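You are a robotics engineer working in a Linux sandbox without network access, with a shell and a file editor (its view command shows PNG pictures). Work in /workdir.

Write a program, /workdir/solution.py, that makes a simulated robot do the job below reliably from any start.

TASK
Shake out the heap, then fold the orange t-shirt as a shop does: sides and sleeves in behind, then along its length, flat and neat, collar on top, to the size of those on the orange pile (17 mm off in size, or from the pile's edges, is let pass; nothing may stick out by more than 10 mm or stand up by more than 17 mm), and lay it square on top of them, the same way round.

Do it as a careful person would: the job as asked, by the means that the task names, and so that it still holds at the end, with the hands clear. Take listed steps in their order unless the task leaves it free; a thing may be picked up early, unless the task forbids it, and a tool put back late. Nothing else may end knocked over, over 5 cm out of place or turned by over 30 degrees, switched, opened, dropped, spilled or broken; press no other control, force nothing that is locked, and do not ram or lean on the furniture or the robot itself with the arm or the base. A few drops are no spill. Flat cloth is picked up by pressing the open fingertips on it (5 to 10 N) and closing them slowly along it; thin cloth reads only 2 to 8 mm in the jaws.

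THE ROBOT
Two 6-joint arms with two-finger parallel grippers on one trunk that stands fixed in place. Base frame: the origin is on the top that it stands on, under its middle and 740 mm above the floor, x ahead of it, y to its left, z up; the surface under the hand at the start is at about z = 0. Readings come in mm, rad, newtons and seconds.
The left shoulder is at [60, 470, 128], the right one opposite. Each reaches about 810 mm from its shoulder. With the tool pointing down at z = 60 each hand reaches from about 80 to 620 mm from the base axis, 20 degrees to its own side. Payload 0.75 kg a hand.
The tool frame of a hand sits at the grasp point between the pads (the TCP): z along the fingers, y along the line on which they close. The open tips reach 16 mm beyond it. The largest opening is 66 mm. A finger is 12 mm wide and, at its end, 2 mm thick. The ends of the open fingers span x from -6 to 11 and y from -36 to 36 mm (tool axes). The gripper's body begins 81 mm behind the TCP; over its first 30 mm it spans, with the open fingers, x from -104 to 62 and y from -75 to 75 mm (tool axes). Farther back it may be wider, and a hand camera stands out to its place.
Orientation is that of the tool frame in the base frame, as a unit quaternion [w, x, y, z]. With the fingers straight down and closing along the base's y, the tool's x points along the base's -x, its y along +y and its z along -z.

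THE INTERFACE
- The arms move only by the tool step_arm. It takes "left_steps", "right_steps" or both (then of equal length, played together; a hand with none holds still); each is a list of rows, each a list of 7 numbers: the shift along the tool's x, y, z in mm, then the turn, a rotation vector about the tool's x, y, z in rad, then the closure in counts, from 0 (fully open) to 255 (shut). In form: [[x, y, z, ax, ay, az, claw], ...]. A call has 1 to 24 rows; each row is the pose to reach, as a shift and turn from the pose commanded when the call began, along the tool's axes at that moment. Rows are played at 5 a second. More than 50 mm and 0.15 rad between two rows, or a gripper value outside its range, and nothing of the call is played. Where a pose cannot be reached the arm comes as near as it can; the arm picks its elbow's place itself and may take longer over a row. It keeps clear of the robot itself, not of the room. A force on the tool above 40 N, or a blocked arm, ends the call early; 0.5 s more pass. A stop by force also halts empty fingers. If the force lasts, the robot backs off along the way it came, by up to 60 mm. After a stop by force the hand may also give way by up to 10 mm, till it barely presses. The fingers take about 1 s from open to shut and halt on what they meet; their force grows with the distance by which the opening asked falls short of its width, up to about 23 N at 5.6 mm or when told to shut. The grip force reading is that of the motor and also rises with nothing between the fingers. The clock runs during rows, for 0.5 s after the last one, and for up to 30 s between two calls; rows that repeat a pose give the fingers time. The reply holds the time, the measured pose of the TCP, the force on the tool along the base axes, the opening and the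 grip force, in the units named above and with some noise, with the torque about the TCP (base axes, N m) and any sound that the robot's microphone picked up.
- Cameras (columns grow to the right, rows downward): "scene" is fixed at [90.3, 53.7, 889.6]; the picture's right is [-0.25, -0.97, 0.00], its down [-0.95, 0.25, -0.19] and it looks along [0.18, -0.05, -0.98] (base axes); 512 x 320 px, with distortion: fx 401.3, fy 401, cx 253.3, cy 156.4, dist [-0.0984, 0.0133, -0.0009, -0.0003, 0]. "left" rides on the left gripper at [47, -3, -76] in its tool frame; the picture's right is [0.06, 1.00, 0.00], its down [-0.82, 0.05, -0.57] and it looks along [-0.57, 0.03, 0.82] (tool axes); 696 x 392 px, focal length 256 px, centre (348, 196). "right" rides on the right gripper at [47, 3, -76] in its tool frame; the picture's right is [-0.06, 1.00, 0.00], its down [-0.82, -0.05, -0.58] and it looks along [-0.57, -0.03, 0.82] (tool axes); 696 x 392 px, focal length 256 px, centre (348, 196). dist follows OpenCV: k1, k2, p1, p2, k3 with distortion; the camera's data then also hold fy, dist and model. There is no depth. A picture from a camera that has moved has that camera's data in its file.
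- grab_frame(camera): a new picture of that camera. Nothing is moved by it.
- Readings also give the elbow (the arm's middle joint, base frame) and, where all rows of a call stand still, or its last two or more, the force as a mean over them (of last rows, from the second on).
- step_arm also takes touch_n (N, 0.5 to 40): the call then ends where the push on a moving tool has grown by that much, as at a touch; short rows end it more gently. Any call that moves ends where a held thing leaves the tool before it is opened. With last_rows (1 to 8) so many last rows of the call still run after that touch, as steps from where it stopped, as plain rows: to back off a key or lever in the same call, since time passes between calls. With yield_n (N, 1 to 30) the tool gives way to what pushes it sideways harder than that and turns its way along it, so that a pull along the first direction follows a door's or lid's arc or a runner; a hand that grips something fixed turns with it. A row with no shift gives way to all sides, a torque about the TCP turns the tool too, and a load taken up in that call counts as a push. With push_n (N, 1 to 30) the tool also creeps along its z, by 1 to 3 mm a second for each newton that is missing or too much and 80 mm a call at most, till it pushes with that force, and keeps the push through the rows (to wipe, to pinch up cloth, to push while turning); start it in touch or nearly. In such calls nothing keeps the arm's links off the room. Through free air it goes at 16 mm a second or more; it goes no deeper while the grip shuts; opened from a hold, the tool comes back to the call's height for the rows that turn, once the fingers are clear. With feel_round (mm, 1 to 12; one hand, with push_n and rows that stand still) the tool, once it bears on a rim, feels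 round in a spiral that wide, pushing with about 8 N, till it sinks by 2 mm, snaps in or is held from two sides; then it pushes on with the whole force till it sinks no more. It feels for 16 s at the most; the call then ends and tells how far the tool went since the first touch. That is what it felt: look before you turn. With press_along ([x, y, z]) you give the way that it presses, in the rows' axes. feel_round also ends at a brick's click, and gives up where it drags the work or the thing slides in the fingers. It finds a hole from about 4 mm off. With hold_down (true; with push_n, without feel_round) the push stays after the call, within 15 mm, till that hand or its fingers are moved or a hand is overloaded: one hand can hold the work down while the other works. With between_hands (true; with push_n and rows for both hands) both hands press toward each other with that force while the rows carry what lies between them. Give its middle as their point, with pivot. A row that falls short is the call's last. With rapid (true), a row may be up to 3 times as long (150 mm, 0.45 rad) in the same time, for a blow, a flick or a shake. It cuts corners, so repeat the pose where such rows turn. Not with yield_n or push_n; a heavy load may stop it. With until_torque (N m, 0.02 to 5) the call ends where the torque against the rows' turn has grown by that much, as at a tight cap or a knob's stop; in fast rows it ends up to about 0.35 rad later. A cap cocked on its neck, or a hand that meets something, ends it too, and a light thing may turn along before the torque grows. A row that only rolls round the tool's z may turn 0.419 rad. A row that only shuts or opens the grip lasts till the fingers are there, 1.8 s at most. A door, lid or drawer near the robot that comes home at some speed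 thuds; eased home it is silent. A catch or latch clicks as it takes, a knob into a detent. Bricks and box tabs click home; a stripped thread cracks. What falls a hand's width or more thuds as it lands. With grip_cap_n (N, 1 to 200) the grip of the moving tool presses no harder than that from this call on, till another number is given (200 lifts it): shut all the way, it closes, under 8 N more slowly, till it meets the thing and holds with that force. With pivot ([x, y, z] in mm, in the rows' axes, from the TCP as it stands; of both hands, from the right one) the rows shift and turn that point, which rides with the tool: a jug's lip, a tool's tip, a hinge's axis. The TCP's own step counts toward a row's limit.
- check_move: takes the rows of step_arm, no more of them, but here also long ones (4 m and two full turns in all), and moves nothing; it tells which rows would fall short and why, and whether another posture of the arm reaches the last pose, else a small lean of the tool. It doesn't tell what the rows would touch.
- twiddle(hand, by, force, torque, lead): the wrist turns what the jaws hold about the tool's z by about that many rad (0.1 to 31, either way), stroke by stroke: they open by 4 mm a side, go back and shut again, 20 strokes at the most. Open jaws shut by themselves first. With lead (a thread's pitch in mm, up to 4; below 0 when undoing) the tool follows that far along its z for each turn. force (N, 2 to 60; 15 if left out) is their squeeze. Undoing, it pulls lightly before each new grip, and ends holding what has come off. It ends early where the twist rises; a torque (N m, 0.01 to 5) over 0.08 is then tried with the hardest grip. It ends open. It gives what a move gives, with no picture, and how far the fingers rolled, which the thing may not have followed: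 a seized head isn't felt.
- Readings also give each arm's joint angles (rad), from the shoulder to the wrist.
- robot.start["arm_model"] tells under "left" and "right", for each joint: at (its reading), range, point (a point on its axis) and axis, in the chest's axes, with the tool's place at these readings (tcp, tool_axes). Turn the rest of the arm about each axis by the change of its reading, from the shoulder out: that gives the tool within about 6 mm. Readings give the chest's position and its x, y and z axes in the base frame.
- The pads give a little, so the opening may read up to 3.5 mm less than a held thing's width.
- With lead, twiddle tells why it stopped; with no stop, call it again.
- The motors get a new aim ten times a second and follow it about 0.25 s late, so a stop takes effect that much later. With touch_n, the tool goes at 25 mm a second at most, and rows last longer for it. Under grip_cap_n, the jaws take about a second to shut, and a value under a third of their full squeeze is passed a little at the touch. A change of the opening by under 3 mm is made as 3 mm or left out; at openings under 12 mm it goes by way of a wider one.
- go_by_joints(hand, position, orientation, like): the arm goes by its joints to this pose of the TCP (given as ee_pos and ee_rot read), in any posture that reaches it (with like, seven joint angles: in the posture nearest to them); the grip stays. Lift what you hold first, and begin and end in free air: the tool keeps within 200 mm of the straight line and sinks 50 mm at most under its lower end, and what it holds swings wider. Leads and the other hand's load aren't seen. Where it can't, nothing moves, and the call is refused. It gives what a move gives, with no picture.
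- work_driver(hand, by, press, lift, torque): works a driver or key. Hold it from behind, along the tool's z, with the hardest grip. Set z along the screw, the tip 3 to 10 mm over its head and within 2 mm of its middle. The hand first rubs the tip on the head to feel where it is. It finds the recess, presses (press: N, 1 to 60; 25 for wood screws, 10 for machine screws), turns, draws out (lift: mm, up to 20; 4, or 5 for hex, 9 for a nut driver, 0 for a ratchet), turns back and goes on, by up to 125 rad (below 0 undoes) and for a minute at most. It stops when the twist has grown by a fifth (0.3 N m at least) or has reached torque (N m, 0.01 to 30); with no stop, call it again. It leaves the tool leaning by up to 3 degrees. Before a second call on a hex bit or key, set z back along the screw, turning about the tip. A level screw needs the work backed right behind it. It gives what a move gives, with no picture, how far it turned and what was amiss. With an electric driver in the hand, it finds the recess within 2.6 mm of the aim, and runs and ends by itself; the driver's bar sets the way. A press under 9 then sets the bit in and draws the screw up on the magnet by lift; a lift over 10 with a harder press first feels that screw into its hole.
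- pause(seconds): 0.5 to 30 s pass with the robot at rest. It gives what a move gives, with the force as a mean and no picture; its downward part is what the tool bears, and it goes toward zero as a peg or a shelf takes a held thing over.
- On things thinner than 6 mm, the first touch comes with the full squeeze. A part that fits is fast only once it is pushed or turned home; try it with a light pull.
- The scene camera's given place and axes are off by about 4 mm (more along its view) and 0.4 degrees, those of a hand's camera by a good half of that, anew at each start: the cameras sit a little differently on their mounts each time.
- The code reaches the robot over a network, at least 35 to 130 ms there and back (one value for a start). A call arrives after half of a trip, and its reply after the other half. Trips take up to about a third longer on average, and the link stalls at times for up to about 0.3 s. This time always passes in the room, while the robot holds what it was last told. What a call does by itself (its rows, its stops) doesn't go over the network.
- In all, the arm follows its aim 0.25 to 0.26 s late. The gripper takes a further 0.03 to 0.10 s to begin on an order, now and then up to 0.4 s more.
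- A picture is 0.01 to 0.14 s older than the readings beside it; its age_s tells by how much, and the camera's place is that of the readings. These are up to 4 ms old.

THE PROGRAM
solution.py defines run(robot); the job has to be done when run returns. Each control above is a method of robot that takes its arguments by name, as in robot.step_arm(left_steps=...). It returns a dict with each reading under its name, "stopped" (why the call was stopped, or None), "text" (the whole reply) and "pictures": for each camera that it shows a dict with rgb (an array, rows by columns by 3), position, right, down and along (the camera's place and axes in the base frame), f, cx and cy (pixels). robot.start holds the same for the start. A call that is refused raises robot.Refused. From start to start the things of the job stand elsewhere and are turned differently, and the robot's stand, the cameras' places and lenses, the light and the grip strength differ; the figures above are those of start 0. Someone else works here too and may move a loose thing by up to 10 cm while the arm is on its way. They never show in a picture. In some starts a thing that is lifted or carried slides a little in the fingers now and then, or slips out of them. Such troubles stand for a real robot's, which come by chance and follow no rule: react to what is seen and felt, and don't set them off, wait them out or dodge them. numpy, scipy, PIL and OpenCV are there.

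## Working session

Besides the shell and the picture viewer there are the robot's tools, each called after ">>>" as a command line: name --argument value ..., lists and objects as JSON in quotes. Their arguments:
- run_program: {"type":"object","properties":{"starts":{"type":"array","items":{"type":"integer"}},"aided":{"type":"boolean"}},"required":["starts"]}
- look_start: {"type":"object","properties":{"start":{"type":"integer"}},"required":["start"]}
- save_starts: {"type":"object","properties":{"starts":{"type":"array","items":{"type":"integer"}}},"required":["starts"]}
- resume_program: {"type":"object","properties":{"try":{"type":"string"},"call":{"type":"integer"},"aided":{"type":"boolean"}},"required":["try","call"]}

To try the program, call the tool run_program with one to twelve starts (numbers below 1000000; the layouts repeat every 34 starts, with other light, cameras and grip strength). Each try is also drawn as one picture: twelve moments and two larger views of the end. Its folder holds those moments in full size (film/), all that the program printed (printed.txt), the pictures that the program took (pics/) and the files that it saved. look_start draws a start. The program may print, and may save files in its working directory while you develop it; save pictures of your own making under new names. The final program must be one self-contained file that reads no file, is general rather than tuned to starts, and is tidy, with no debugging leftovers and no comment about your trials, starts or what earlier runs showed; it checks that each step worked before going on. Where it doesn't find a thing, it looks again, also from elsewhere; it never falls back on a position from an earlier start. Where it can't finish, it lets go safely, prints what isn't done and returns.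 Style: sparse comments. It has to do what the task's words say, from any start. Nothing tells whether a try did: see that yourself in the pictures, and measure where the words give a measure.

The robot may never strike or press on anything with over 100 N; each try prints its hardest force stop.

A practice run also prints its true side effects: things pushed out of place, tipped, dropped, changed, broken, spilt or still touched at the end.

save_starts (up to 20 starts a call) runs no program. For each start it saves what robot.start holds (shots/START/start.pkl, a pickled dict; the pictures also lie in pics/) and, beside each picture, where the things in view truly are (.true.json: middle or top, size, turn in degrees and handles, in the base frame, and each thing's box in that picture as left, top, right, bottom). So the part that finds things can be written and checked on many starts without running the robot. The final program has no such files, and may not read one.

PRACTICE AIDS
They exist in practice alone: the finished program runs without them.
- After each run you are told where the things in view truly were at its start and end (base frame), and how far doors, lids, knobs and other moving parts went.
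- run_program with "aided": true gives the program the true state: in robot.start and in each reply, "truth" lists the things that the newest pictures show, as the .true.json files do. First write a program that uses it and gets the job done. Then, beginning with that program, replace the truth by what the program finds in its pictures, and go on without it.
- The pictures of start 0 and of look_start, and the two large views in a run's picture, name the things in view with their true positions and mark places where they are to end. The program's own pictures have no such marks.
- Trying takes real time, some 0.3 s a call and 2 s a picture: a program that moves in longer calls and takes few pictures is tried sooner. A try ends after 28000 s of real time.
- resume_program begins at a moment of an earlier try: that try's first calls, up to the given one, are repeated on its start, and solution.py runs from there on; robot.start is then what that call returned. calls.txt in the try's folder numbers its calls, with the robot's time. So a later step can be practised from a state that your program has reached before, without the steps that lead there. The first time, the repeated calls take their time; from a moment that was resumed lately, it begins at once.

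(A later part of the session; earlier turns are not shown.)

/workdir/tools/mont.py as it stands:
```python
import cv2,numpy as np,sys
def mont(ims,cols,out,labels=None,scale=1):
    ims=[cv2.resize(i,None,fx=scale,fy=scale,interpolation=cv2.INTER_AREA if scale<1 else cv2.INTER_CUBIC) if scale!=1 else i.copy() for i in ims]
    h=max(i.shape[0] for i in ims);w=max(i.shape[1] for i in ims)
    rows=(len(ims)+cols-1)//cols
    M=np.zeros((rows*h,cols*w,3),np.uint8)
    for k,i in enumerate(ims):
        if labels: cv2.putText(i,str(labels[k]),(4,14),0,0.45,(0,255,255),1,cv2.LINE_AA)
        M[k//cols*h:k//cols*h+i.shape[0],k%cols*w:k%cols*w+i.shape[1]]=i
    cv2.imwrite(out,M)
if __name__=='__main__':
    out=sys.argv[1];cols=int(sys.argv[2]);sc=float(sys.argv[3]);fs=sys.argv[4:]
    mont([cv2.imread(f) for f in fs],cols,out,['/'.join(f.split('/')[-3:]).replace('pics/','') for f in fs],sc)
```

```bash
cd /workdir; sed -n 1,330p g/f_job.py
```

```text
def line_sites(hem, seam, u):
    return {"right": Site(hem, u, pitch=0.1, depth=17, width=50, skew=0.2, thick=2.25), "left": Site(seam, -u, pitch=0.1, width=50, skew=0.2)}


def flap_sites(hem, cuff, v):
    return {"right": Site(hem, -v, 1), "left": Site(cuff, -v, -1)}


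def shoulder_sites(points, u):
    """The left hand's grip at the far shoulder and the right hand's at the near one."""
    return {h: Site(p, -u, SIDE[h], 0.4, width=56, lean=0.12) for h, p in zip(HANDS, points)}


def corner_sites(F, far, width=WIDTH):
    """The grips at the two ends of the last fold: the left hand's, on the side `far`, at the fold; the right hand's at the side."""
    return {"left": Site(F.at(0, far * (width / 2 - 24)), F.u, -far, 0.25, width=56, lean=0.3),
            "right": Site(F.at(24, -far * width / 2), far * F.v, far, 0.45, width=56, lean=0.3)}


def carrying(sites, z, step, most):
    """The ways to hold the hands, at height z, that have gripped at these sites."""
    return {h: leanings(xyz(s.edge + 20 * s.inward, z), edge_tool(angle_of(s.inward), s.facing, s.lean, s.pitch), step, most)
            for h, s in sites.items()}


def route(F, goal, via, lead, axle, n=60):
    """The frames of a shirt's fold on its way from F to the goal, while the point that it turns about runs along a Bezier curve.

    The shirt turns ahead of the curve by as much as two hands can draw it crabwise."""
    start, end = F.moved(axle), goal.moved(axle)
    first, middle = start.moved(-np.minimum(norm(end.origin - start.origin) / 4, 50)), (start.origin + end.origin) / 2 + via
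    points = np.stack(np.broadcast_arrays(start.origin, first.origin, middle, end.moved(lead).origin, end.origin))
    t = np.linspace(0, 1, n + 1)[:, None]

    def bezier(P):
        k = np.arange(len(P))
        return np.tensordot([math.comb(k[-1], i) for i in k] * t**k * (1 - t) ** k[::-1], P, 1)

    yaw = angle_of(bezier(np.diff(points, axis=0))) + math.pi / 2
    ahead = VAR["crab"] * np.tanh(wrap(goal.yaw - yaw).T / VAR["crab"]) * np.minimum(2.5 * t[:, 0], 1)
    return Frame(bezier(points), yaw + ahead.T).moved(-axle)


def spaced(path):
    """The frames of a route, some 25 mm of the hand's way apart."""
    way = np.cumsum(norm(np.diff(path.origin, axis=0)))
    picks = np.searchsorted(way, np.linspace(0, way[-1], 2 + int(way[-1] / 25))[1:] - 1e-6) + 1
    return [Frame(path.origin[k], path.yaw[k]) for k in picks]


class Job(Hands):
    """The steps of the task. Left and right are swapped if need be, so that the pile always lies to the left."""

    def overhead(self, h, point):
        """A picture from the hand's camera, held over a point with the fingers swung out of its view."""
        yaw, pitch, z = (a.ravel() for a in np.meshgrid(np.arange(-2.4, 1.3, 0.3), (-0.8, -0.6, -0.4), (380, 420, 460)))
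        R, out = tool(yaw * SIDE[h], pitch), point - SHOULDER[h][:2]
        point = point - unit(out) * max(norm(out) - 500, 0)
        tips = np.column_stack([np.tile(point, (len(z), 1)), z]) - R @ EYE
        P = self.room.best({h: (tips, R, 40 * (pitch + 0.8) + 0.1 * (460 - z) + 4 * abs(yaw + 0.9))}, via=())[h].but(grip=OPEN)
        self.travel({h: P}, {h: P, "n": 2})
        return Picture(self.picture(h))

    def survey(self):
        self.park()
        pictures = [Picture(self.picture("scene"))]
        pile = spot_pile(pictures)
        for x, h in itertools.product((120, 330), HANDS):
            if not pile:
                pictures.append(self.overhead(h, vec(x, 230 * SIDE[h])))
                self.park()
                pile = spot_pile(pictures)
        if seen(pile, "the pile").origin[1] < 0:
            self.mirror()
            pile = Frame(pile.origin * (1, -1), -pile.yaw)
        self.scene = Picture(self.picture("scene"))
        self.room.limit, self.room.wall = find_limit(self.scene) or find_limit(self.overhead("right", vec(420, -150))) or (560, True)
        self.find_pile(pile)
        log("room", self.room.limit, self.room.wall, "mirrored", self.flip[1] < 0)  # DEBUG

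    def find_pile(self, guess):
        """Finds the pile from above with a hand's camera and, where it shows, in the scene camera's picture."""
        self.park()
        above = self.overhead("left", guess.origin)
        pile = seen(spot_pile([above]), "the pile")
        if self.room.pile:
            pile = fit_pile(above, Frame(pile.origin, guess.yaw + wrap(4 * (pile.yaw - guess.yaw)) / 4))[0]
        else:
            pile = toward_collar(above, fit_pile(above, pile)[0])
        self.room.pile, self.from_above = pile, (guess.origin, pile)
        self.park()
        self.scene = Picture(self.picture("scene"))
        fitted, share = fit_pile(self.scene, pile)
        if share > 0.3 and norm(fitted.origin - pile.origin) < 60:
            self.room.pile = fitted
        self.far = 1 if self.place(LENGTH).v[1] > 0 else -1
        log("pile hand", pile.origin.round(), round(pile.yaw, 3), "scene", fitted.origin.round(), round(fitted.yaw, 3), round(share, 2))  # DEBUG

    def check_pile(self, picture):
        """Finds the pile anew unless this scene picture shows it where it was."""
        fitted, share = fit_pile(picture, self.room.pile)
        log("pile now", fitted.origin.round(), round(fitted.yaw, 3), round(share, 2))  # DEBUG
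        if share < 0.3 or norm(fitted.origin - self.room.pile.origin) > 4 or abs(fitted.yaw - self.room.pile.yaw) > 0.03:
            self.find_pile(self.room.pile)

    def cost(self, F, cloth, *pairs, weight=1.0):
        """How badly the frames F suit cloth at these (s, t) and these pairs of ways, given in their axes."""
        room, total = self.room, 0
        for s, t in cloth:
            P = F.at(s, t)
            total += 0.5 * (15 - room.free(P)).clip(0) + 0.5 * (12 - room.off_board(P)).clip(0)
            total += 6 * (1 - np.mean([self.scene.at(P + by, 0, "seen") for by in (30 * X, -30 * X, 30 * Y, -30 * Y)], 0))
        for pair in pairs:
            ways = {h: w.ways(3, 5) if isinstance(w, Site) else w for h, w in pair.items()}
            total += weight * room.strain(ways, F, via=()).min((-1, -2))
        return total

    def plan(self):
        """Chooses where the shirt is laid down after each of its three hangs."""
        def across(lean, *tips):
            return {h: leanings(vec(*tip), swung(tool(-SIDE[h] * math.pi / 2, 0.3), X, lean)) for h, tip in zip(HANDS, tips)}

        far_half = [HEM, CUFF, SEAM, COLLAR, ARMPIT, NAPE, (CUFF + SEAM) / 2, (SEAM + COLLAR) / 2, vec(280, 0)]
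        line = line_sites(vec(91, 0), vec(91, 412), Y)
        hem = heading(0.34)
        self.shaken_at = self.room.place(lambda F: self.cost(
            F, [(105, 20), (160, 90), (40, 90), (0, -10), (230, 160), (-176, 140)], across(0, (248, 230, 160), (248, -230, 160)),
            {"left": Site(vec(45, 90), hem, 1), "right": Site(vec(135, -165), hem, 1)}) + 0.15 * self.cost(F, [(-200, 250), (200, 250)]), vec(215, -150), 0.3)
        self.spread_at = self.room.place(lambda F: self.cost(
            F, far_half + [SEAM * (1, -1), COLLAR * (1, -1), (450, 91), (-30, 140), (60, -130), (330, -215), (420, -200)], line,
            {"right": Site(vec(136, 0), Y, 1)}) + 0.1 * (norm(F.at(0, -136) - SHOULDER["left"][:2]) - 750).clip(0)
            + 0.4 * (norm(F.at(480, 136) - SHOULDER["right"][:2]) - 700).clip(0), vec(270, -340), -0.1)
        self.folded_at = self.room.place(lambda F: self.cost(
            F, far_half + [(s, -92) for s in (-30, 100, 330, 415, 450)] + [(450, 75), (450, 0)], flap_sites(vec(154, 17), CUFF[::-1], X),
            across(0.4, (-92, 430, 12), (-92, -15, 12))) + self.cost(
            F, [], across(0.6, (245, 400, 350), (245, 15, 350)), line, weight=0.2) + self.third_costs(F, (150, 210)).min(0),
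            vec(270, -350), 0.1)

    def third_costs(self, F, drags):
        """How badly a strip at F suits the third fold and the grip that follows, by how far it is first drawn along."""
        shoulders, corners = shoulder_sites((vec(75, 423), vec(-75, 423)), Y), corner_sites(Frame((0, 185), math.pi), self.far)

        def held(s, z):
            return {h: leanings(vec(site.edge[0], s, z), edge_tool(-math.pi / 2, site.facing, 0, site.pitch), 0.3, 0.9) for h, site in shoulders.items()}

        return self.cost(F, [], shoulders) + np.array([
            VAR["near"] * drag + self.cost(F.moved(drag), [(190, t) for t in (-92, 0, 92)] + [(215, 0)], held(-20, 20), corners)
            + self.cost(F.moved(drag), [], held(365, 110), weight=0.5) for drag in drags])

    def glance(self, z=4.0):
        """The map of cloth 2 z thick, from the scene camera."""
        return Map([Picture(self.picture("scene"))], z, z / 2 if z > 4 else 0, self.room.pile)

    def look(self, z=4.0, hands=HANDS):
        """The map and outline of the shirt; a hand's camera adds what the scene camera cannot show."""
        self.park(hands)
        view = self.glance(z)
        outline = view.outline(vec(280, -80), 480)
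        for h in hands[::-1]:
            if outline is None:
                hidden = vec(330, 150 * SIDE[h])[None]
            else:
                hidden = outline[~np.all([view.shows(outline + 9 * d) for d in (X, Y, -X, -Y)], 0)]
            if outline is None or (len(hidden) > 25 and len(hands) == 2):
                point = hidden[len(hidden) // 2]
                h = "left" if point[1] > 0 else "right"
                log("    hidden", point.round())  # DEBUG
                view.add(self.overhead(h, np.minimum(point, (self.room.limit - 110, 999))), point)
                outline = view.outline(vec(280, -80), 480)
        return view, seen(outline, "the shirt")

    def farthest_out(self, F, t, *stations, spare=35):
        """The hands' distance from the frame's axis, cut down to what their reach and the table's end allow."""
        end = min(self.room.limit + (-spare if self.room.wall else 25), 660)
        while t > 150 and any(F.at(s, t)[0] > end or norm(xyz(F.at(s, t), z) - SHOULDER[h]) > 790 for h, (s, z) in zip(HANDS, stations)):
            t -= 5
        return t

    def shake_out(self, view, ends):
        """Lifts the shirt by these two ends, shakes it and lays it down with what hung lowest toward the robot."""
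        ends, sites = sorted(ends, key=lambda p: 0.2 * p[0] - p[1]), {}
        for h, p, q in zip(HANDS, ends, ends[::-1]):
            middle = corner(view, p)
            inward = unit(unit(middle - p) + unit(q - p))
            sites[h] = Site(middle - 18 * inward, inward, pitch=0.3, depth=18, skew=0.7)
        self.grab(view, sites, 70)
        F, apart = self.shaken_at, max(norm(self.span()) + 10, 190)

        def pair(centre, z):
            return {h: self.aim(h, xyz(centre + SIDE[h] * apart / 2 * F.u, z), tool(F.yaw - 1.5 * SIDE[h], 0.6)) for h in HANDS}

        middle, top = np.mean(ends, 0), F.at(34, 103)
        forward = np.clip(200 - middle[0], 0, 150) * X
        self.move({h: self.aim(h, self.cmd[h].tip + xyz(forward, 60), self.cmd[h].R) for h in HANDS},
                  pair((middle + forward + top) / 2, 260), pair(top, 410))
        apart = self.stretch(460)
        self.shake((0, 0, -70), (0, 0, 0), (0, 0, -70))
        self.move(*[pair(F.at(0, t), z) for t, z in ((-15, 350), (-5, 315), (136, 216), (248, 160), (240, 90))])
        self.holding.clear()
        self.move({h: self.cmd[h].but(grip=OPEN, by=xyz(3 * SIDE[h] * F.u, 3)) for h in HANDS})
        self.rise(HANDS)

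    def take_hem(self, view, corners, inward):
        corners = sorted(corners, key=lambda p: 0.6 * p[0] - p[1])
        across = unit(corners[0] - corners[1])
        self.grab(view, {h: Site(seen(view.rim(p - 22 * SIDE[h] * across + 30 * inward, -inward, 70), "a corner of the hem"),
                                 inward, np.sign(across @ left_of(inward))) for h, p in zip(HANDS, corners)}, 40)

    def open_up(self):
        """Shakes the shirt out, by other ends each time, until its hem lies free; then spreads it out by that."""
        shaken = False
        for _ in range(8):
            view, outline = self.look(4 if shaken else 8)
            tag("dropped" if shaken else "heap")  # DEBUG
            hem = shaken and find_hem(view, outline)
            if hem:
                self.take_hem(view, *hem)
                return self.spread()
            lowest = outline[self.shaken_at.of(outline)[1].argmin()]
            self.shake_out(view, (lowest, outline[norm(outline - lowest).argmax()]) if shaken else farthest_ends(outline))
            shaken = True
        raise Failed("the shirt's hem does not come to lie free")

    def spread(self):
        """Shakes the shirt, held by its hem, and lays it out with the collar toward the pile."""
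        F, span = self.spread_at, -self.span()[:2]
        apart, end = min(norm(span) + VAR["hem"], 264 + VAR["hem"]), self.room.limit - (45 if self.room.wall else -20)

        def hang(far, z, yaw, lean=0.3):
            # Where the left hand cannot follow, the hem turns round the right one.
            far = np.minimum(far, (end, 999))
            for yaw in yaw - np.arange(0, 1.2, 0.05):
                near = far - apart * heading(yaw)
                if norm(xyz(near, z) - SHOULDER["left"]) < 765 and self.room.free(near) > 20:
                    break
            return {h: self.aim(h, xyz(p, z), edge_tool(yaw + math.pi / 2, 1, lean, 0.3)) for h, p in zip(HANDS, (near, far))}

        start = max(s for s in range(300, 521, 10) if s == 300 or norm(xyz(np.minimum(F.at(s, 136), (end, 999)), 455) - SHOULDER["right"]) < 775)
        top = F.at(start - 130, 136)
        self.move(hang((self.tip("right")[:2] + top) / 2, 260, (angle_of(span) + F.yaw - 0.2) / 2), hang(top, 505, F.yaw - 0.2, 0.5))
        self.shake(*[xyz(k * 45 * F.u, -10) for k in (-1, 1, -1, 1)], *[(0, 0, z) for z in (0, -80, 0, -80)])
        self.move(hang(F.at(start, 136), 465, F.yaw, 0.5),
                  *[hang(F.at(start * (1 - k**0.85), 136), 450 - 436 * k, F.yaw, 0.5 - 0.3 * k) for k in np.linspace(0.1, 1, 7)])
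        self.release({"left": -F.v, "right": -F.u}, 26)

    def flat_shirt(self, guess):
        """Looks at the shirt laid out. Gives its map, outline, frame, the collar's far point and how well the far half fits."""
        view, outline = self.look()
        F, fit = fit_shirt(view, guess)
        tag("flat")  # DEBUG
        log("fit", round(fit, 2), F.origin.round(), round(F.yaw, 2), "area", round(cv2.contourArea(outline.astype(np.float32)) / 1000))  # DEBUG
        if fit < 0.55:
            raise Failed("the shirt does not lie spread out")
        return view, outline, F, collar_point(outline, F, 52), fit

    def fold_line(self, view, outline, F, collar):
        """The ends of the line of the first fold, at the hem and on the shoulder."""
        side, out = seen(view.edge(F.at(90, 100), F.v, 65, 110), "the shirt's side")
        hem = seen(view.rim(side - 58 * out, -left_of(out), 160), "the hem")
        shoulder = outline[F.of(outline)[1] > F.of(collar)[1] + 15]
        return hem, shoulder[np.argmin(abs(norm(shoulder - collar) - VAR["seam"]))]

    def turn_over(self, view, hem, seam):
        """Lifts the shirt by the line of the first fold and lays it on its other face, the side and sleeve on top."""
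        self.grab(view, line_sites(hem, seam, unit(seam - hem)), 40)
        F, apart = self.folded_at, norm(self.span()) + VAR["line"]

        def line(t, z, lean):
            return {h: self.aim(h, xyz(F.at(15 + apart * (h == "left"), t), z), swung(tool(F.yaw - SIDE[h] * math.pi / 2, 0.3), F.v, lean)) for h in HANDS}

        far = self.farthest_out(F, 320, (400, 340), (0, 340))
        self.move(line(100, 385, 0.1))
        self.shake((0, 0, -70), (0, 0, 0), (0, 0, -70))
        self.move(line(far, 385, 0.5))
        self.move(*[line(far - (far + 77) * k**0.85, 350 - 324 * k, 0.5) for k in (0, *np.linspace(0, 1, 13))], rapid=True)
        self.settle({h: xyz(self.cmd[h].tip[:2] - 15 * F.v, 9) for h in HANDS})
        self.release({h: SIDE[h] * F.u for h in HANDS}, 34)
        log("apart", round(apart))  # DEBUG

    def first_fold(self):
        """Turns the shirt over until it lies flat and face down with its near side folded in."""
        view, outline, F, collar, fit = self.flat_shirt(self.spread_at)
        face_up = neckline(view, collar, F) > 0.02
        log("neckline", round(neckline(view, collar, F), 4))  # DEBUG
        for _ in range(4):
            hem, seam = self.fold_line(view, outline, F, collar)
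            log("line", np.round([F.of(p) for p in (hem, seam, collar)]).tolist(), "length", round(norm(hem - seam)))  # DEBUG
            self.turn_over(view, hem, seam)
            view, outline, F, collar, fit = self.flat_shirt(self.folded_at)
            # The sleeve folded in may hide the neckline, so what showed before the turn counts as well.
            face_up = not face_up or neckline(view, collar, F) > 0.04
            log("neckline", round(neckline(view, collar, F), 4))  # DEBUG
            if not face_up and fit > 0.72 and norm(hem - seam) > 385:
                return view, outline
        raise Failed("the shirt does not come to lie flat and face down")

    def second_fold(self, view, outline):
        """Folds the far side and sleeve in. Gives a frame on the middle line of the strip."""
        near, out = seen(view.edge(self.folded_at.at(205, -30), -self.folded_at.v, 160, 130), "the first fold")
        F = Frame(near, angle_of(-out))
        cuff = outline[np.argmax(F.of(outline)[1])]
        hem = seen(view.edge(F.at(-100, 190), -F.u, 30, 170), "the hem")
        side = seen(view.edge(hem[0] + 60 * F.u, F.v, 45, 130), "the shirt's side")
        cuff = seen(view.rim(cuff - VAR["cuff"] * F.u - 60 * F.v, F.v, 80), "the cuff")
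        sites = flap_sites(meet(hem, side) + 17 * F.u, cuff - 2 * F.v, F.v)
        log("hem corner", np.round(F.of(sites["right"].edge)), "cuff", np.round(F.of(cuff)))  # DEBUG
        grips, starts, ends = self.grab(view, sites, 25), {}, {}
        for h, flat, taken_up, down in (("right", 242, 26, 0), ("left", 328 - 0.78 * VAR["cuff"], *VAR["sleeve"])):
            # Cloth that lies in a pleat is drawn out first.
            (edge, depth), t = grips[h], F.of(sites[h].edge)[1]
            pleat = max(flat - t, 0)
            starts[h] = edge + (pleat - depth) * F.v
            ends[h] = edge - (2 * (t - WIDTH) + pleat - taken_up) * F.v - down * F.u

        def arc(h, a):
            z = 16 + 10 * a / math.pi + VAR["loft"] * (norm(ends[h] - starts[h]) / 2 - 10) * math.sin(a)
            tip = xyz(starts[h] + (ends[h] - starts[h]) * (1 - math.cos(a)) / 2, z)
            tip[0] = min(tip[0], self.room.limit - 45 if self.room.wall else 999)
            return self.aim(h, tip, edge_tool(F.yaw + math.pi, -SIDE[h], 0.15 - VAR["flip"] * a / math.pi, 0.1))

        self.move(*[{h: arc(h, a) for h in HANDS} for a in np.linspace(0.06, 0.93, 8) * math.pi])
        self.settle({"right": xyz(ends["right"], 12), "left": xyz(ends["left"], 22)})
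        snap(self, "flap")  # DEBUG
        self.release({h: -F.v for h in HANDS}, 32, 30)
        return Frame(F.at(0, WIDTH / 2), F.yaw)

    def measure(self, F, half, z, lengths):
        """Looks at the folded shirt round F. Gives its map, a frame in the middle of the end away from the collar, and its length."""
```

```bash
cd /workdir; sed -n 330,700p g/f_job.py
```

```text
        """Looks at the folded shirt round F. Gives its map, a frame in the middle of the end away from the collar, and its length."""
        view, outline = self.look(z)
        tag("strip" if half > 100 else "stack")  # DEBUG
        far, near = (seen(view.edge(F.origin, k * F.v, half, 150), "a side of the shirt") for k in (1, -1))
        middle = (far[0] + near[0]) / 2, unit(far[1] - near[1])
        end = seen(view.edge(middle[0], -left_of(middle[1]), 60, 300), "the end of the shirt")
        F = Frame(meet(end, middle), angle_of(middle[1]))
        (s, t), width = F.of(outline), (far[0] - near[0]) @ F.v
        log("size", round(s.max()), round(width), "stray", round(t.max() - width / 2), round(-t.min() - width / 2), F.origin.round(), round(F.yaw, 2))  # DEBUG
        if not lengths[0] < s.max() < lengths[1] or not 160 < width < 208 or abs(t).max() > width / 2 + 25:
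            raise Failed("the shirt is not folded neatly")
        return view, F, s.max()

    def corners(self, view, F, s, way, inset):
        """The points, `inset` from the far and the near side, of the end that lies the given way from `s`."""
        sides = (seen(view.edge(F.at(s, 0), k * F.v, 25, 150), "a side of the shirt")[0] - k * inset * F.v for k in (1, -1))
        return [seen(view.rim(p, way * F.u, 110), "a corner of the shirt") for p in sides]

    def third_fold(self, F):
        """Draws the strip along by its shoulders and rolls them over onto the hem. Gives a frame in the middle, u toward the collar."""
        view, F, length = self.measure(F, 150, 7, (400, 465))
        drags = np.arange(110, 271, 20)
        drag = drags[self.third_costs(Frame(F.origin[None], vec(F.yaw)), drags).argmin()]
        log("drag", drag, "cost", round(self.third_costs(Frame(F.origin[None], vec(F.yaw)), drags).min()))  # DEBUG
        sites = shoulder_sites(self.corners(view, F, length - 65, 1, VAR["inset"]), F.u)
        held = {h: F.of(edge - depth * F.u - self.offset[h]) for h, (edge, depth) in self.grab(view, sites).items()}
        grip = np.mean([s for s, _ in held.values()])
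        log("held", np.round(list(held.values())).tolist())  # DEBUG

        def tips(G, s, z, over=1.0):
            return {h: xyz(G.at(s + (m - grip) * (1 - 2 * over), t + VAR["apart"] * np.sign(t)) + self.offset[h], z) for h, (m, t) in held.items()}

        def shoulders(G, s, z, over=1.0):
            return {h: self.aim(h, p, edge_tool(G.yaw - math.pi / 2, sites[h].facing, 0.2 - 0.8 * over, sites[h].pitch))
                    for h, p in tips(G, s, z, over).items()}

        self.move(shoulders(F, grip + 5, 80, 0), shoulders(F, grip + 45, 115, 0), shoulders(F, grip - 28 + drag, 115, 0))
        G = follow(view, self.glance(7), F, F.moved(drag), -40, 190, (30, 25, 20))
        tag("dragged")  # DEBUG
        log("moved", np.round(F.of(G.origin)), round(G.yaw - F.yaw, 3))  # DEBUG
        # The shoulders stay low, so that the sleeves never hang free and swing out.
        fold, low = length - LENGTH - VAR["roll"], VAR["low"]
        end = 2 * fold - grip + 41
        self.move(shoulders(G, grip - 100, max(low, 90), 0.3), shoulders(G, grip - 160, low, 0.7), shoulders(G, grip - 210, low))
        snap(self, "rolling")  # DEBUG
        self.move(*[shoulders(G, s, low) for s in (end + 130, end + low)])
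        snap(self, "rolled", *HANDS)  # DEBUG
        self.move(shoulders(G, end + 0.3 * low, 15 + low / 2), shoulders(G, end + 3, 28))
        self.settle(tips(G, end, 20))
        snap(self, "folded", *HANDS)  # DEBUG
        self.release({h: -G.u for h in HANDS}, VAR["open"], 36)
        return G.moved(fold - LENGTH / 2, 0, math.pi)

    def place(self, length):
        """The frame of a folded shirt that lies square on the pile."""
        return Frame(self.room.pile.at(0, 5 - length / 2), self.room.pile.yaw - math.pi / 2)

    def last_stop(self, home):
        """The frame nearest to `home` to which the right hand can go along; best on the line by which the left hand tows alone."""
        d, slant = (a.ravel() for a in np.meshgrid(np.arange(0, 170, 10.0), (0.66, 0.33, 0)))
        stops = home.moved(d * np.cos(slant), -self.far * d * np.sin(slant))
        tips, R, _ = stops.ways(carrying(corner_sites(Frame((0, 0), 0), self.far), PILE_TOP + 22, 0.1, 0.9)["right"])
        k = np.argmin(d * (1.66 - slant) + 4 * short_of(self.room.margin("right", tips, R).max(-1), 6))
        log("last stop", d[k], slant[k])  # DEBUG
        return Frame(stops.origin[k], home.yaw)

    def raised(self, F):
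        """From 0 to 1: how far the fold of a towed shirt is lifted from the table to pass over the pile."""
        beside = np.min([-depth_in(F.at(0, t), self.room.pile.origin, self.room.pile.yaw, FOLDED) for t in (-85, 0, 85)], 0)
        return np.interp(beside, (30, 90), (1, 0))

    def plan_tow(self, F, goal):
        """The frames by which the shirt is towed: a curve, then a straight run."""
        room, offsets = self.room, np.arange(-240, 241, 60)
        run, lead, axle, *via = (a.ravel() for a in np.meshgrid((25, 50, 75, 125, 200), (60, 140), (AXLE, 0.6 * AXLE), offsets, offsets))
        via = np.column_stack(via)
        path = route(F, goal.moved(run), via, lead, axle, 20)
        turn, step = wrap(np.diff(path.yaw, axis=0)), norm(np.diff(path.at(AXLE, 0), axis=0))
        left = run + np.cumsum(step[::-1], 0)[::-1]
        cost = 0.02 * left[0] + (abs(turn) * (8 + 15 * self.raised(path)[1:] + 50 * np.exp(-left / 155)) + VAR["tight"] * turn**2 / (step + 40 * abs(turn))).sum(0)
        sides = np.array([path.at(s, t) for s in (0, 200) for t in (-95, 95)])
        askew = (room.off_board(sides[2:]) < 0).mean(0) * abs(wrap(path.yaw - goal.yaw))
        cost += 1.5 * (-room.free(sides, 75)).clip(0).max((0, 1)) + VAR["askew"] * askew.max(0) + 0.6 * (AXLE - axle)
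        roll = wrap(angle_of(-self.far * path.v) - angle_of(path.at(0, 70 * self.far) - SHOULDER["left"][:2]))
        cost += 300 * (abs(roll).max(0) - 2.6).clip(0)
        hands = carrying(corner_sites(Frame((0, 0), 0), self.far), 70, 0.4, 0.8)
        strain = room.strain(hands, Frame(path.origin[2::2], path.yaw[2::2]), ()).min((-1, -2))
        k = np.argmin(cost + 0.7 * strain.max(0) + 0.7 * strain.mean(0))
        log("tow run", run[k], "lead", lead[k], "axle", axle[k], "via", via[k], "cost", round(cost[k]), "strain", round(strain.max(0)[k]), "askew", round(askew.max(0)[k], 2), "radius", round((step / abs(turn))[:, k].min()))  # DEBUG
        JOB.append((F, goal, run[k], via[k], lead[k], axle[k]))  # DEBUG
        return [F] + spaced(route(F, goal.moved(run[k]), via[k], lead[k], axle[k])) + [goal.moved(s) for s in range(run[k] - 25, -1, -25)]

    def take_stack(self, view, F):
        """Grips the two ends of the fold. Gives the grips' sites and, by hand, their places in the shirt's frame."""
        sides = [F.of(seen(view.edge(F.at(45, 0), k * F.v, 20, 150), "a side of the shirt")[0])[1] for k in (1, -1)]
        sites = corner_sites(F.moved(0, np.mean(sides)), self.far, sides[0] - sides[1])
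        for site in sites.values():
            site.edge = seen(view.rim(site.edge + 25 * site.inward, -site.inward, 60), "a corner of the shirt")
        held = {h: vec(*F.of(edge + depth * sites[h].inward - self.offset[h])) for h, (edge, depth) in self.grab(view, sites, 25).items()}
        log("held", np.round([held[h] for h in HANDS]).tolist(), "sides", np.round(sides))  # DEBUG
        return sites, {h: p + (0, VAR["taut"] * np.sign(p[1])) for h, p in held.items()}

    def tow(self, F):
        """Draws the folded shirt by its fold up onto the pile from the collar's end, steering it square by sight."""
        view, F, length = self.measure(F, 60, 12, (195, 260))
        self.check_pile(view.pictures[0])
        home = self.place(length)
        stop = self.last_stop(home)
        frames = self.plan_tow(F, stop)
        sites, held = self.take_stack(view, F)
        axes, sag = {h: spin("ZY", -F.yaw, 0) @ self.cmd[h].R for h in HANDS}, {h: 0.0 for h in HANDS}
        self.room.top = PILE_TOP + 25

        def tips(G, z):
            return {h: xyz(G.at(*p) + self.offset[h], z) for h, p in held.items()}

        def draw(way, heights):
            self.move(*[{h: self.aim(h, p + (0, 0, sag[h]), spin("ZY", G.yaw, 0) @ axes[h]) for h, p in tips(G, z).items()} for G, z in zip(way, heights)])
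            for h in held:
                sag[h] = np.clip(sag[h] + heights[-1] - self.tip(h)[2], -10, 40)

        def steer(G):
            found = follow(view, Overlay(Picture(self.picture("scene")), view.pictures[0], self.room.surface), F, G, 40, length + 30, (10, 9, 25))
            tag("towing")  # DEBUG
            self.picture("left")  # DEBUG
            log("steer", np.round(home.of(G.origin)), "front", np.round(G.of(found.origin)), "tail", round(G.of(found.at(200, 0))[1]), "sag", np.round(list(sag.values())))  # DEBUG
            for h, p in held.items():
                held[h] = p + VAR["gain"] * (vec(*found.of(G.at(*p))) - p).clip(-25, 25)

        lifted = np.maximum.accumulate([self.raised(G) for G in frames])
        heights, n = VAR["tow"] + (PILE_TOP + 34 - VAR["tow"]) * lifted, len(frames)
        heights[-3:] -= (3, 6, 9)
        looks = [k for k in (n - 5, n - 3, n - 2) if k > 0]
        pauses = sorted({0, int(lifted.argmax()), *looks, n - 1})
        for a, b in zip([-1] + pauses, pauses):
            draw(frames[a + 1:b + 1], heights[a + 1:b + 1])
            if b in looks:
                steer(frames[b])
            else:  # DEBUG
                snap(self, "towed")  # DEBUG
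        self.laid = True
        self.settle({h: xyz(self.tip(h), PILE_TOP + VAR["land"]) for h in HANDS})
        snap(self, "landed", *HANDS)  # DEBUG
        self.release({"right": -turned(sites["right"].inward, home.yaw - F.yaw)}, VAR["free"], 30)
        if norm(stop.origin - home.origin) > 1:
            del held["right"]
            way = [Frame(p, home.yaw) for p in np.linspace(stop.origin, home.origin, 3 + int(norm(stop.origin - home.origin) / 20))[1:]]
            draw(way, [PILE_TOP + 26] * len(way))
            self.settle({"left": xyz(self.tip("left"), PILE_TOP + VAR["land"])})
            snap(self, "alone", "left")  # DEBUG
        self.release({"left": -home.u}, VAR["free"], 30)

    def inspect(self):
        """Looks at the pile from above. Gives how far anything stands out over each of its four edges."""
        self.park()
        snap(self, "laid")  # DEBUG
        point, pile = self.from_above
        outline = seen(Map([self.overhead("left", point)], PILE_TOP + 12).outline(pile.origin, 380), "the pile")
        over = [((outline - pile.at(0, 5)) @ d).max() - size / 2 for d, size in zip((pile.u, pile.v, -pile.u, -pile.v), (*FOLDED[::-1],) * 2)]
        log("over", np.round(over))  # DEBUG
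        self.park()
        snap(self, "end")  # DEBUG
        return over

    def put_down(self):
        """Lowers whatever the hands hold, lets go of it and clears them away."""
        hands, self.holding = [h for h in self.holding if self.opening(h) >= 1.2], set()
        low = {h: self.aim(h, xyz(self.cmd[h].tip, min(self.cmd[h].tip[2], 95)), self.cmd[h].R) for h in hands}
        if low:
            self.go(self.room.apart(low))
        self.go({**{h: self.cmd[h].but(grip=OPEN) for h in HANDS}, "n": 3})
        self.rise(HANDS)
        with contextlib.suppress(Failed):
            self.park()


def run(robot):
    job = Job(robot)
    begin(robot, job)  # DEBUG
    try:
        job.survey()
        job.plan()
    except Failed as trouble:
        print(f"Nothing is done: {trouble}.")
        return
    for _ in range(VAR["rounds"]):
        try:
            job.open_up()
            strip = job.second_fold(*job.first_fold())
            job.tow(job.third_fold(strip))
            job.inspect()
            return
        except TimeoutError:  # DEBUG
            return  # DEBUG
        except (Failed, robot.Refused) as trouble:
            print(f"Trouble: {trouble}.")
            log("TROUBLE", trouble)  # DEBUG
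            job.put_down()
            if job.laid:
                break
    print("Not done: the shirt does not lie neatly folded on the pile.")
```

```bash
cd /workdir; ls tools runs | head -150; cat tools/anch.py tools/anchor_src.py tools/glib.py tools/score.py
```

```text
runs:
002_start1
004_start0
005_start0
005_start12
005_start3
006_start0
006_start11
006_start16
006_start17
006_start2
006_start26
006_start3
006_start9
007_start22
007_start7
008_start15
008_start32
009_start7
011_start128
011_start162
011_start196
011_start230
011_start264
011_start298
011_start332
011_start366
011_start400
011_start434
011_start60
011_start94
012_start128
012_start162
012_start196
012_start230
012_start264
012_start298
012_start332
012_start366
012_start400
012_start434
012_start60
012_start94
013_start128
013_start162
013_start196
013_start230
013_start264
013_start298
013_start332
013_start366
013_start400
013_start434
013_start60
013_start94
014_start26
016_start35
016_start36
016_start37
016_start38
016_start39
016_start41
016_start45
016_start46
016_start58
016_start64
016_start67
016_start68
017_start46
018_start68
020_start102
020_start103
020_start104
020_start105
020_start107
020_start110
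020_start113
020_start114
020_start119
020_start123
020_start124
020_start126
022_start170
022_start171
022_start172
022_start173
022_start174
022_start177
022_start180
022_start182
022_start191
022_start195
022_start198
022_start202
024_start204
024_start205
024_start206
024_start208
024_start209
024_start211
024_start212
024_start214
024_start216
024_start221
024_start229
024_start232
026_start476
026_start477
026_start478
026_start480
026_start481
026_start483
026_start484
026_start488
026_start498
026_start501
026_start502
026_start504
027_start510
027_start511
027_start514
027_start517
029_start544
029_start545
029_start546
029_start547
029_start548
029_start549
029_start553
029_start554
029_start556
029_start557
029_start564
029_start568
031_start578
031_start579
031_start581
031_start583
031_start586
031_start588
031_start590
031_start595
031_start597
031_start599
031_start602
031_start609

tools:
after.py
anch.py
import sys; sys.path.insert(0,'/workdir/tools')
import glib,numpy as np,glob,re,cv2,time
from mont import mont
S=glib.build();np.set_printoptions(suppress=True,precision=1)
ims=[];lab=[]
def draw(p,B,z=4,r=200,marks=()):
    k=np.arange(r,-r,-1.);T,Sx=np.meshgrid(k,k,indexing='ij');P=B.at(Sx,T)
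    uv=S.project(p.cam,np.concatenate([P,np.full(P.shape[:-1]+(1,),z)],-1)).astype(np.float32)
    im=cv2.remap(p.cam['rgb'][...,::-1].copy(),uv,None,cv2.INTER_CUBIC)
    cv2.rectangle(im,(r-115,r-140),(r+115,r+140),(0,255,0),1)
    for q in marks:
        s,t=B.of(q);cv2.circle(im,(int(r-s),int(r-t)),1,(0,0,255),-1)
    return im
for d in glib.runs(sys.argv[1]):
    T=glib.tags(d);m=glib.mirrored(d);f=np.array([1,-1 if m else 1]);n=d.split('start')[-1]
    if not any(x[0]=='landed' for x in T): continue
    D=glib.data(d);A=[t for r in D for t in (r.get('truth') or [])]
    def fr(t):
        a=np.radians(t['yaw']+90);return S.Frame(np.array(t['centre'][:2])*f,a*f[1])
    B=fr([t for t in A if t['name']=='shirt board'][0]);top=fr([t for t in A if t['name'].startswith('folded') and t['centre'][2]>30][0])
    hand='right' if m else 'left';num=lambda p:int(p.split('/')[-1][:3])
    L=sorted(glob.glob(d+f'/pics/*_{hand}.png'));st=[x for x in T if x[0]=='stack'][-1][1];la=[x for x in T if x[0]=='landed'][-1][1]
    over,sight=[p for p in L if num(p)<num(st)][-2:];land=[p for p in L if num(p)>num(la)][0]
    out=n
    for name,p in (('scene',st),('over',over)):
        P=S.Picture(glib.cam(p,m));t0=time.time();x=S.anchor(P,B,S.xyz(B.origin,0))
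        if x is None: out+=f' {name} none';continue
        G,sh=S.fit_pile(P,B);out+=f" | {name} {x[:3]} {np.degrees(x[3:])} {P.miss} pile {np.array(top.of(G.origin))} {np.degrees(S.wrap(G.yaw-top.yaw)):.1f} {sh:.1f}"
        ims.append(draw(P,B));lab.append(n+name)
    print(out)
    for name,p in (('sight',sight),('land',land)):
        c=glib.cam(p,m);P=S.Picture(c)
        r=min(D,key=lambda r:np.linalg.norm(np.array(r[hand+'_ee_pos'])*[1,f[1],1]+S.Rotation.from_quat(np.roll(r[hand+'_ee_rot'],-1)).as_matrix()@[47,0,-76]*[1,f[1],1]-c['position']))
        tip=(np.array(r[hand+'_ee_pos'])+16*S.Rotation.from_quat(np.roll(r[hand+'_ee_rot'],-1)).as_matrix()[:,2])*[1,f[1],1]
        x=S.anchor(P,B,tip)
        if x is None: print('   ',name,'none');continue
        sh=[t for t in A if t['name']=='orange t-shirt'][-1];C=np.array(sh['corners'])[:,:2]*f;c0=C[S.norm(C-tip[:2]).argmin()]
        print('   ',name,x[:3],np.degrees(x[3:]),P.miss,'tip',np.array(top.of(tip[:2])),'->',np.array(top.of(tip[:2]+x[:2])),'corner',np.array(top.of(c0)),'diff',np.array(top.of(c0))-top.of(tip[:2]+x[:2]))
        ims.append(draw(P,B,marks=S.board_rim(P,B)));lab.append(n+name)
    print('   ',[l for l in open(d+'/log.txt') if l.startswith('held')][-1].strip())
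mont(ims,8,'/workdir/view/a.png',lab)
from scipy.optimize import least_squares
def board_rim(picture, board):
    """Points near the board's expected outline at which the picture shows blue ending on the bare table."""
    P = patch(board.origin, 230, 1.5)
    near = abs(depth_in(P, board.origin, board.yaw, BOARD)) < 40
    blue = cv2.morphologyEx(((picture.at(P, 4, "blue") > 0) & near).astype(np.uint8), cv2.MORPH_OPEN, np.ones((2, 2)))
    bare = (picture.at(P, 4, "blue") < -0.5) & (picture.at(P, 4) < -0.5)
    hull = np.zeros_like(blue)
    if blue.any():
        cv2.polylines(hull, [cv2.convexHull(cv2.findNonZero(blue))], True, 1, 3)
    return P[(blue > cv2.erode(blue, np.ones((3, 3)))) & (cv2.dilate(bare.astype(np.uint8), np.ones((5, 5))) > 0) & (hull > 0)]


def anchor(picture, board, pivot, doubt=(20, 20, 5, 0.05, 0.05, 0.08)):
    """Moves and turns the picture's camera about `pivot` till it shows the board where it lies. Gives the shift and the turn."""
    cam, P = picture.cam, board_rim(picture, board)
    if len(P) < 50:
        return None
    rays = np.column_stack([P, np.full(len(P), 4)]) - cam["position"]

    def moved(x):
        Q = Rotation.from_rotvec(x[3:]).as_matrix()
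        return pivot + x[:3] + Q @ (cam["position"] - pivot), Q

    def misses(x, slack):
        eye, Q = moved(x * doubt)
        d = rays @ Q.T
        miss = depth_in(eye[:2] + d[:, :2] * (4 - eye[2]) / d[:, 2:], board.origin, board.yaw, BOARD - 1.5)
        return np.append(0.2 * slack * np.sign(miss) * np.sqrt(np.log1p((miss / slack) ** 2)), x)

    x = np.zeros(6)
    for slack in (20, 6, 2):
        x = least_squares(misses, x, args=(slack,)).x
    eye, Q = moved(x * doubt)
    picture.cam = {**cam, "position": eye, **{k: Q @ cam[k] for k in ("right", "down", "along")}}
    picture.miss = len(P), np.percentile(abs(misses(x, 2)[:-6]) / 0.2, (50, 90)).round(1)  # DEBUG
    return x * doubt


import sys,glob,json,numpy as np,cv2,types
sys.path.insert(0,'/workdir/tools')
from mont import mont
def build():
    S=types.ModuleType('S'); exec(compile(''.join(open(f).read() for f in sorted(glob.glob('/workdir/g/[a-y]_*.py'))),'all','exec'),S.__dict__); exec(open('/workdir/tools/anchor_src.py').read(),S.__dict__); S.log=lambda *a:None; return S
def cam(p,mirror=False):
    c=json.load(open(p.replace('.png','.json')))
    for k in ('position','right','down','along'): c[k]=np.array(c[k],float)*([1,-1,1] if mirror else 1)
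    c['rgb']=cv2.imread(p)[...,::-1].copy(); return c
SHOTS=sorted(int(d.split('/')[-1]) for d in glob.glob('/workdir/shots/*'))
def truth(n): return json.load(open(f'/workdir/shots/{n}/pics/000_scene.true.json'))['things']
def tagged(d):
    L=open(d+'/log.txt').read().split('\n');tags=['start']+[l[3:].strip() for l in L if l.startswith('==')]
    return dict(zip(tags,sorted(glob.glob(d+'/pics/*_scene.png'))))
def tags(d):
    """[(tag, scene picture path, last truth line)] of a run in the new log format"""
    L=open(d+'/log.txt').read().split('\n');fs=sorted(glob.glob(d+'/pics/*_scene.png'));out=[];tr=''
    for i,l in enumerate(L):
        if l.startswith('    truth'): tr=l
        if l.startswith('=='):
            t,n=l[3:].rsplit(' ',1);out.append((t,fs[int(n)],tr))
    return out
def runs(pat): return sorted([d for g in pat.split(',') for d in glob.glob('/workdir/runs/'+g)],key=lambda d:(d.split('/')[-1][:3],int(d.split('start')[-1])))
def mirrored(d): return 'mirrored True' in open(d+'/log.txt').read()
def data(d): return [json.loads(l) for l in open(d+'/data.jsonl')]
import sys; sys.path.insert(0,'/workdir/tools')
import glib,numpy as np
def state(d,t=1e9):
    sh=pl=None
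    for r in glib.data(d):
        if r['time']>t: break
        for x in r.get('truth') or []:
            if x['name']=='orange t-shirt': sh=x
            if x['name'].startswith('folded') and x['centre'][2]>30: pl=x
    return sh,pl
def line(sh,pl):
    a=np.radians(pl['yaw']+90);v=np.array([np.cos(a),np.sin(a)]);u=np.array([-v[1],v[0]])
    f=lambda p:[round((np.array(p[:2])-pl['centre'][:2])@u),round((np.array(p[:2])-pl['centre'][:2])@v)]
    C=sorted((f(p) for p in sh['corners']),key=lambda p:(p[1]>0,p[0]))
    return f"corners {C} neck {f(sh['neck'])} hem {[f(p) for p in sh['own_corners'][:2]]} cuffs {[f(p) for p in sh['own_corners'][2:]]} mid {f(sh['centre'])} z {sh['centre'][2]:.0f} top {sh['top_z']:.0f}".replace(', ',',')
if __name__=='__main__':
    for d in glib.runs(sys.argv[1]): print(d.split('/')[-1],line(*state(d)))
```

```bash
cd /workdir; d=$(ls -d runs/031_* | head -1); ls $d; ls $d/pics | tail -8; tail -30 $d/log.txt | cut -c1-300; cat tools/endv.py
```

```text
calls.txt
data.jsonl
film
film.png
log.txt
pics
printed.txt
solution.py
144_left.json
144_left.png
152_scene.json
152_scene.png
154_right.json
154_right.png
156_scene.json
156_scene.png
[t=186.5 r=1481] 2r  | l [55,325,79] e[3,3,-4] op 6.9 F[-2,-3,-2] | r [48,183,106] e[6,-1,-28] op 6.2 F[3,18,0]
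    truth [[221,251,53],[212,324,51],[142,240,59],[136,311,70],[232,276,47]] open 0.25 top 93.0
== towing 19
steer [25. -0.] front [11.  4.] tail 0 sag [ 4. 28.]
[t=187.8 r=1503] 2r  | l [22,325,79] e[2,2,-4] op 6.9 F[-4,-4,1] | r [13,183,103] e[5,-1,-27] op 6.2 F[2,18,0]
    truth [[186,251,57],[177,325,59],[106,240,59],[101,310,70],[199,277,54]] open 0.26 top 96.0
== towed 20
[t=188.9 r=1521] 2r  | l [22,325,73] e[4,5,-4] op 6.9 F[3,5,-1] | r [13,183,96] e[6,-1,-24] op 6.2 F[1,16,0]
    truth [[186,251,57],[177,325,59],[106,240,59],[100,310,70],[199,277,54]] open 0.25 top 89.0
== landed 21
[t=190.7 r=1555] 5r  | r [15,157,111] e[2,-1,-26] op 36.3 F[1,15,0]
    truth [[186,251,57],[177,325,59],[106,240,59],[101,311,70],[199,276,54]] open 0.26 top 90.0
[t=191.9 r=1569] 3r  | r [15,157,201] e[3,-1,-34] op 36.3 F[0,-1,-4]
    truth [[186,251,57],[177,325,59],[106,240,59],[101,311,70],[199,276,54]] open 0.26 top 90.0
[t=193.9 r=1593] 5r  | l [-6,322,84] e[5,4,-6] op 35.9 F[4,3,-2]
    truth [[186,251,57],[177,325,59],[106,240,59],[101,310,70],[199,276,54]] open 0.26 top 86.0
[t=195.1 r=1602] 3r  | l [-9,315,174] e[2,5,-11] op 35.9 F[0,-1,-5]
    truth [[186,251,57],[177,325,59],[106,240,59],[101,310,70],[199,276,54]] open 0.27 top 86.0
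[t=201.1 r=1608] 24r  | l [300,503,246] e[-3,4,-6] op 66.0 F[-6,-2,-5] | r [323,-508,248] e[-2,-5,-14] op 65.8 F[8,-1,3]
    truth [[186,251,57],[177,325,59],[106,240,59],[101,310,70],[199,276,54]] open 0.27 top 86.0
[t=201.9 r=1611] 1r  | l [300,530,250] e[-3,3,-7] op 66.0 F[-4,-3,-6] | r [300,-530,250] e[-1,-4,-16] op 65.8 F[7,-1,3]
    truth [[186,251,57],[177,325,59],[106,240,59],[101,310,70],[199,276,54]] open 0.27 top 86.0
== laid 22
    strain 5
[t=206.1 r=1616] 17r  | l [68,234,362] e[1,4,-5] op 66.0 F[5,-3,4]
    truth [[186,251,57],[177,325,59],[106,240,59],[101,310,70],[199,276,54]] open 0.27 top 86.0
over [ 5. -6. -6. -6.]
[t=209.9 r=1621] 15r  | l [300,530,250] e[1,4,-7] op 66.0 F[7,2,4]
    truth [[186,251,57],[177,325,59],[106,240,59],[101,310,70],[199,276,54]] open 0.27 top 86.0
== end 23
import sys; sys.path.insert(0,'/workdir/tools')
from mont import mont; import glib,cv2,glob,numpy as np
S=glib.build()
# endv.py pat tags cols: pictures in the true pile's frame (collar up), at z
def pile(d,which=-1):
    P=[t for r in glib.data(d) for t in (r.get('truth') or []) if t['name'].startswith('folded') and t['centre'][2]>30]
    p=P[which];return S.Frame(p['centre'][:2],np.radians(p['yaw']+90))
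def view(c,F,z,r=190,res=1.0,box=True):
    k=np.arange(r,-r,-res);T,Sx=np.meshgrid(k,k,indexing='ij');P=F.at(Sx,T)
    uv=S.project(c,np.concatenate([P,np.full(P.shape[:-1]+(1,),z)],-1)).astype(np.float32)
    im=cv2.remap(c['rgb'][...,::-1].copy(),uv,None,cv2.INTER_CUBIC)
    if box:
        for (a,b),col in (((94.5,114.5),(0,255,0)),):
            cv2.rectangle(im,(int((r-a)/res),int((r-b)/res)),(int((r+a)/res),int((r+b)/res)),col,1)
    return im
if __name__=='__main__':
    ims=[];lab=[]
    for d in glib.runs(sys.argv[1]):
        T=glib.tags(d)
        if not any(x[0]=='laid' for x in T): continue
        F=pile(d);n=d.split('start')[-1]
        for t in sys.argv[2].split(','):
            if t=='over':
                f=sorted(glob.glob(d+'/pics/*_'+('right' if glib.mirrored(d) else 'left')+'.png'))[-1];tr=T[-1][2]
            else:
                x=[x for x in T if x[0]==t]
                if not x: continue
                _,f,tr=x[-1]
            ims.append(view(glib.cam(f),F,65));lab.append(n+' '+t+' '+tr.split('top ')[-1])
    mont(ims,int(sys.argv[3]),'/workdir/view/a.png',lab)
```

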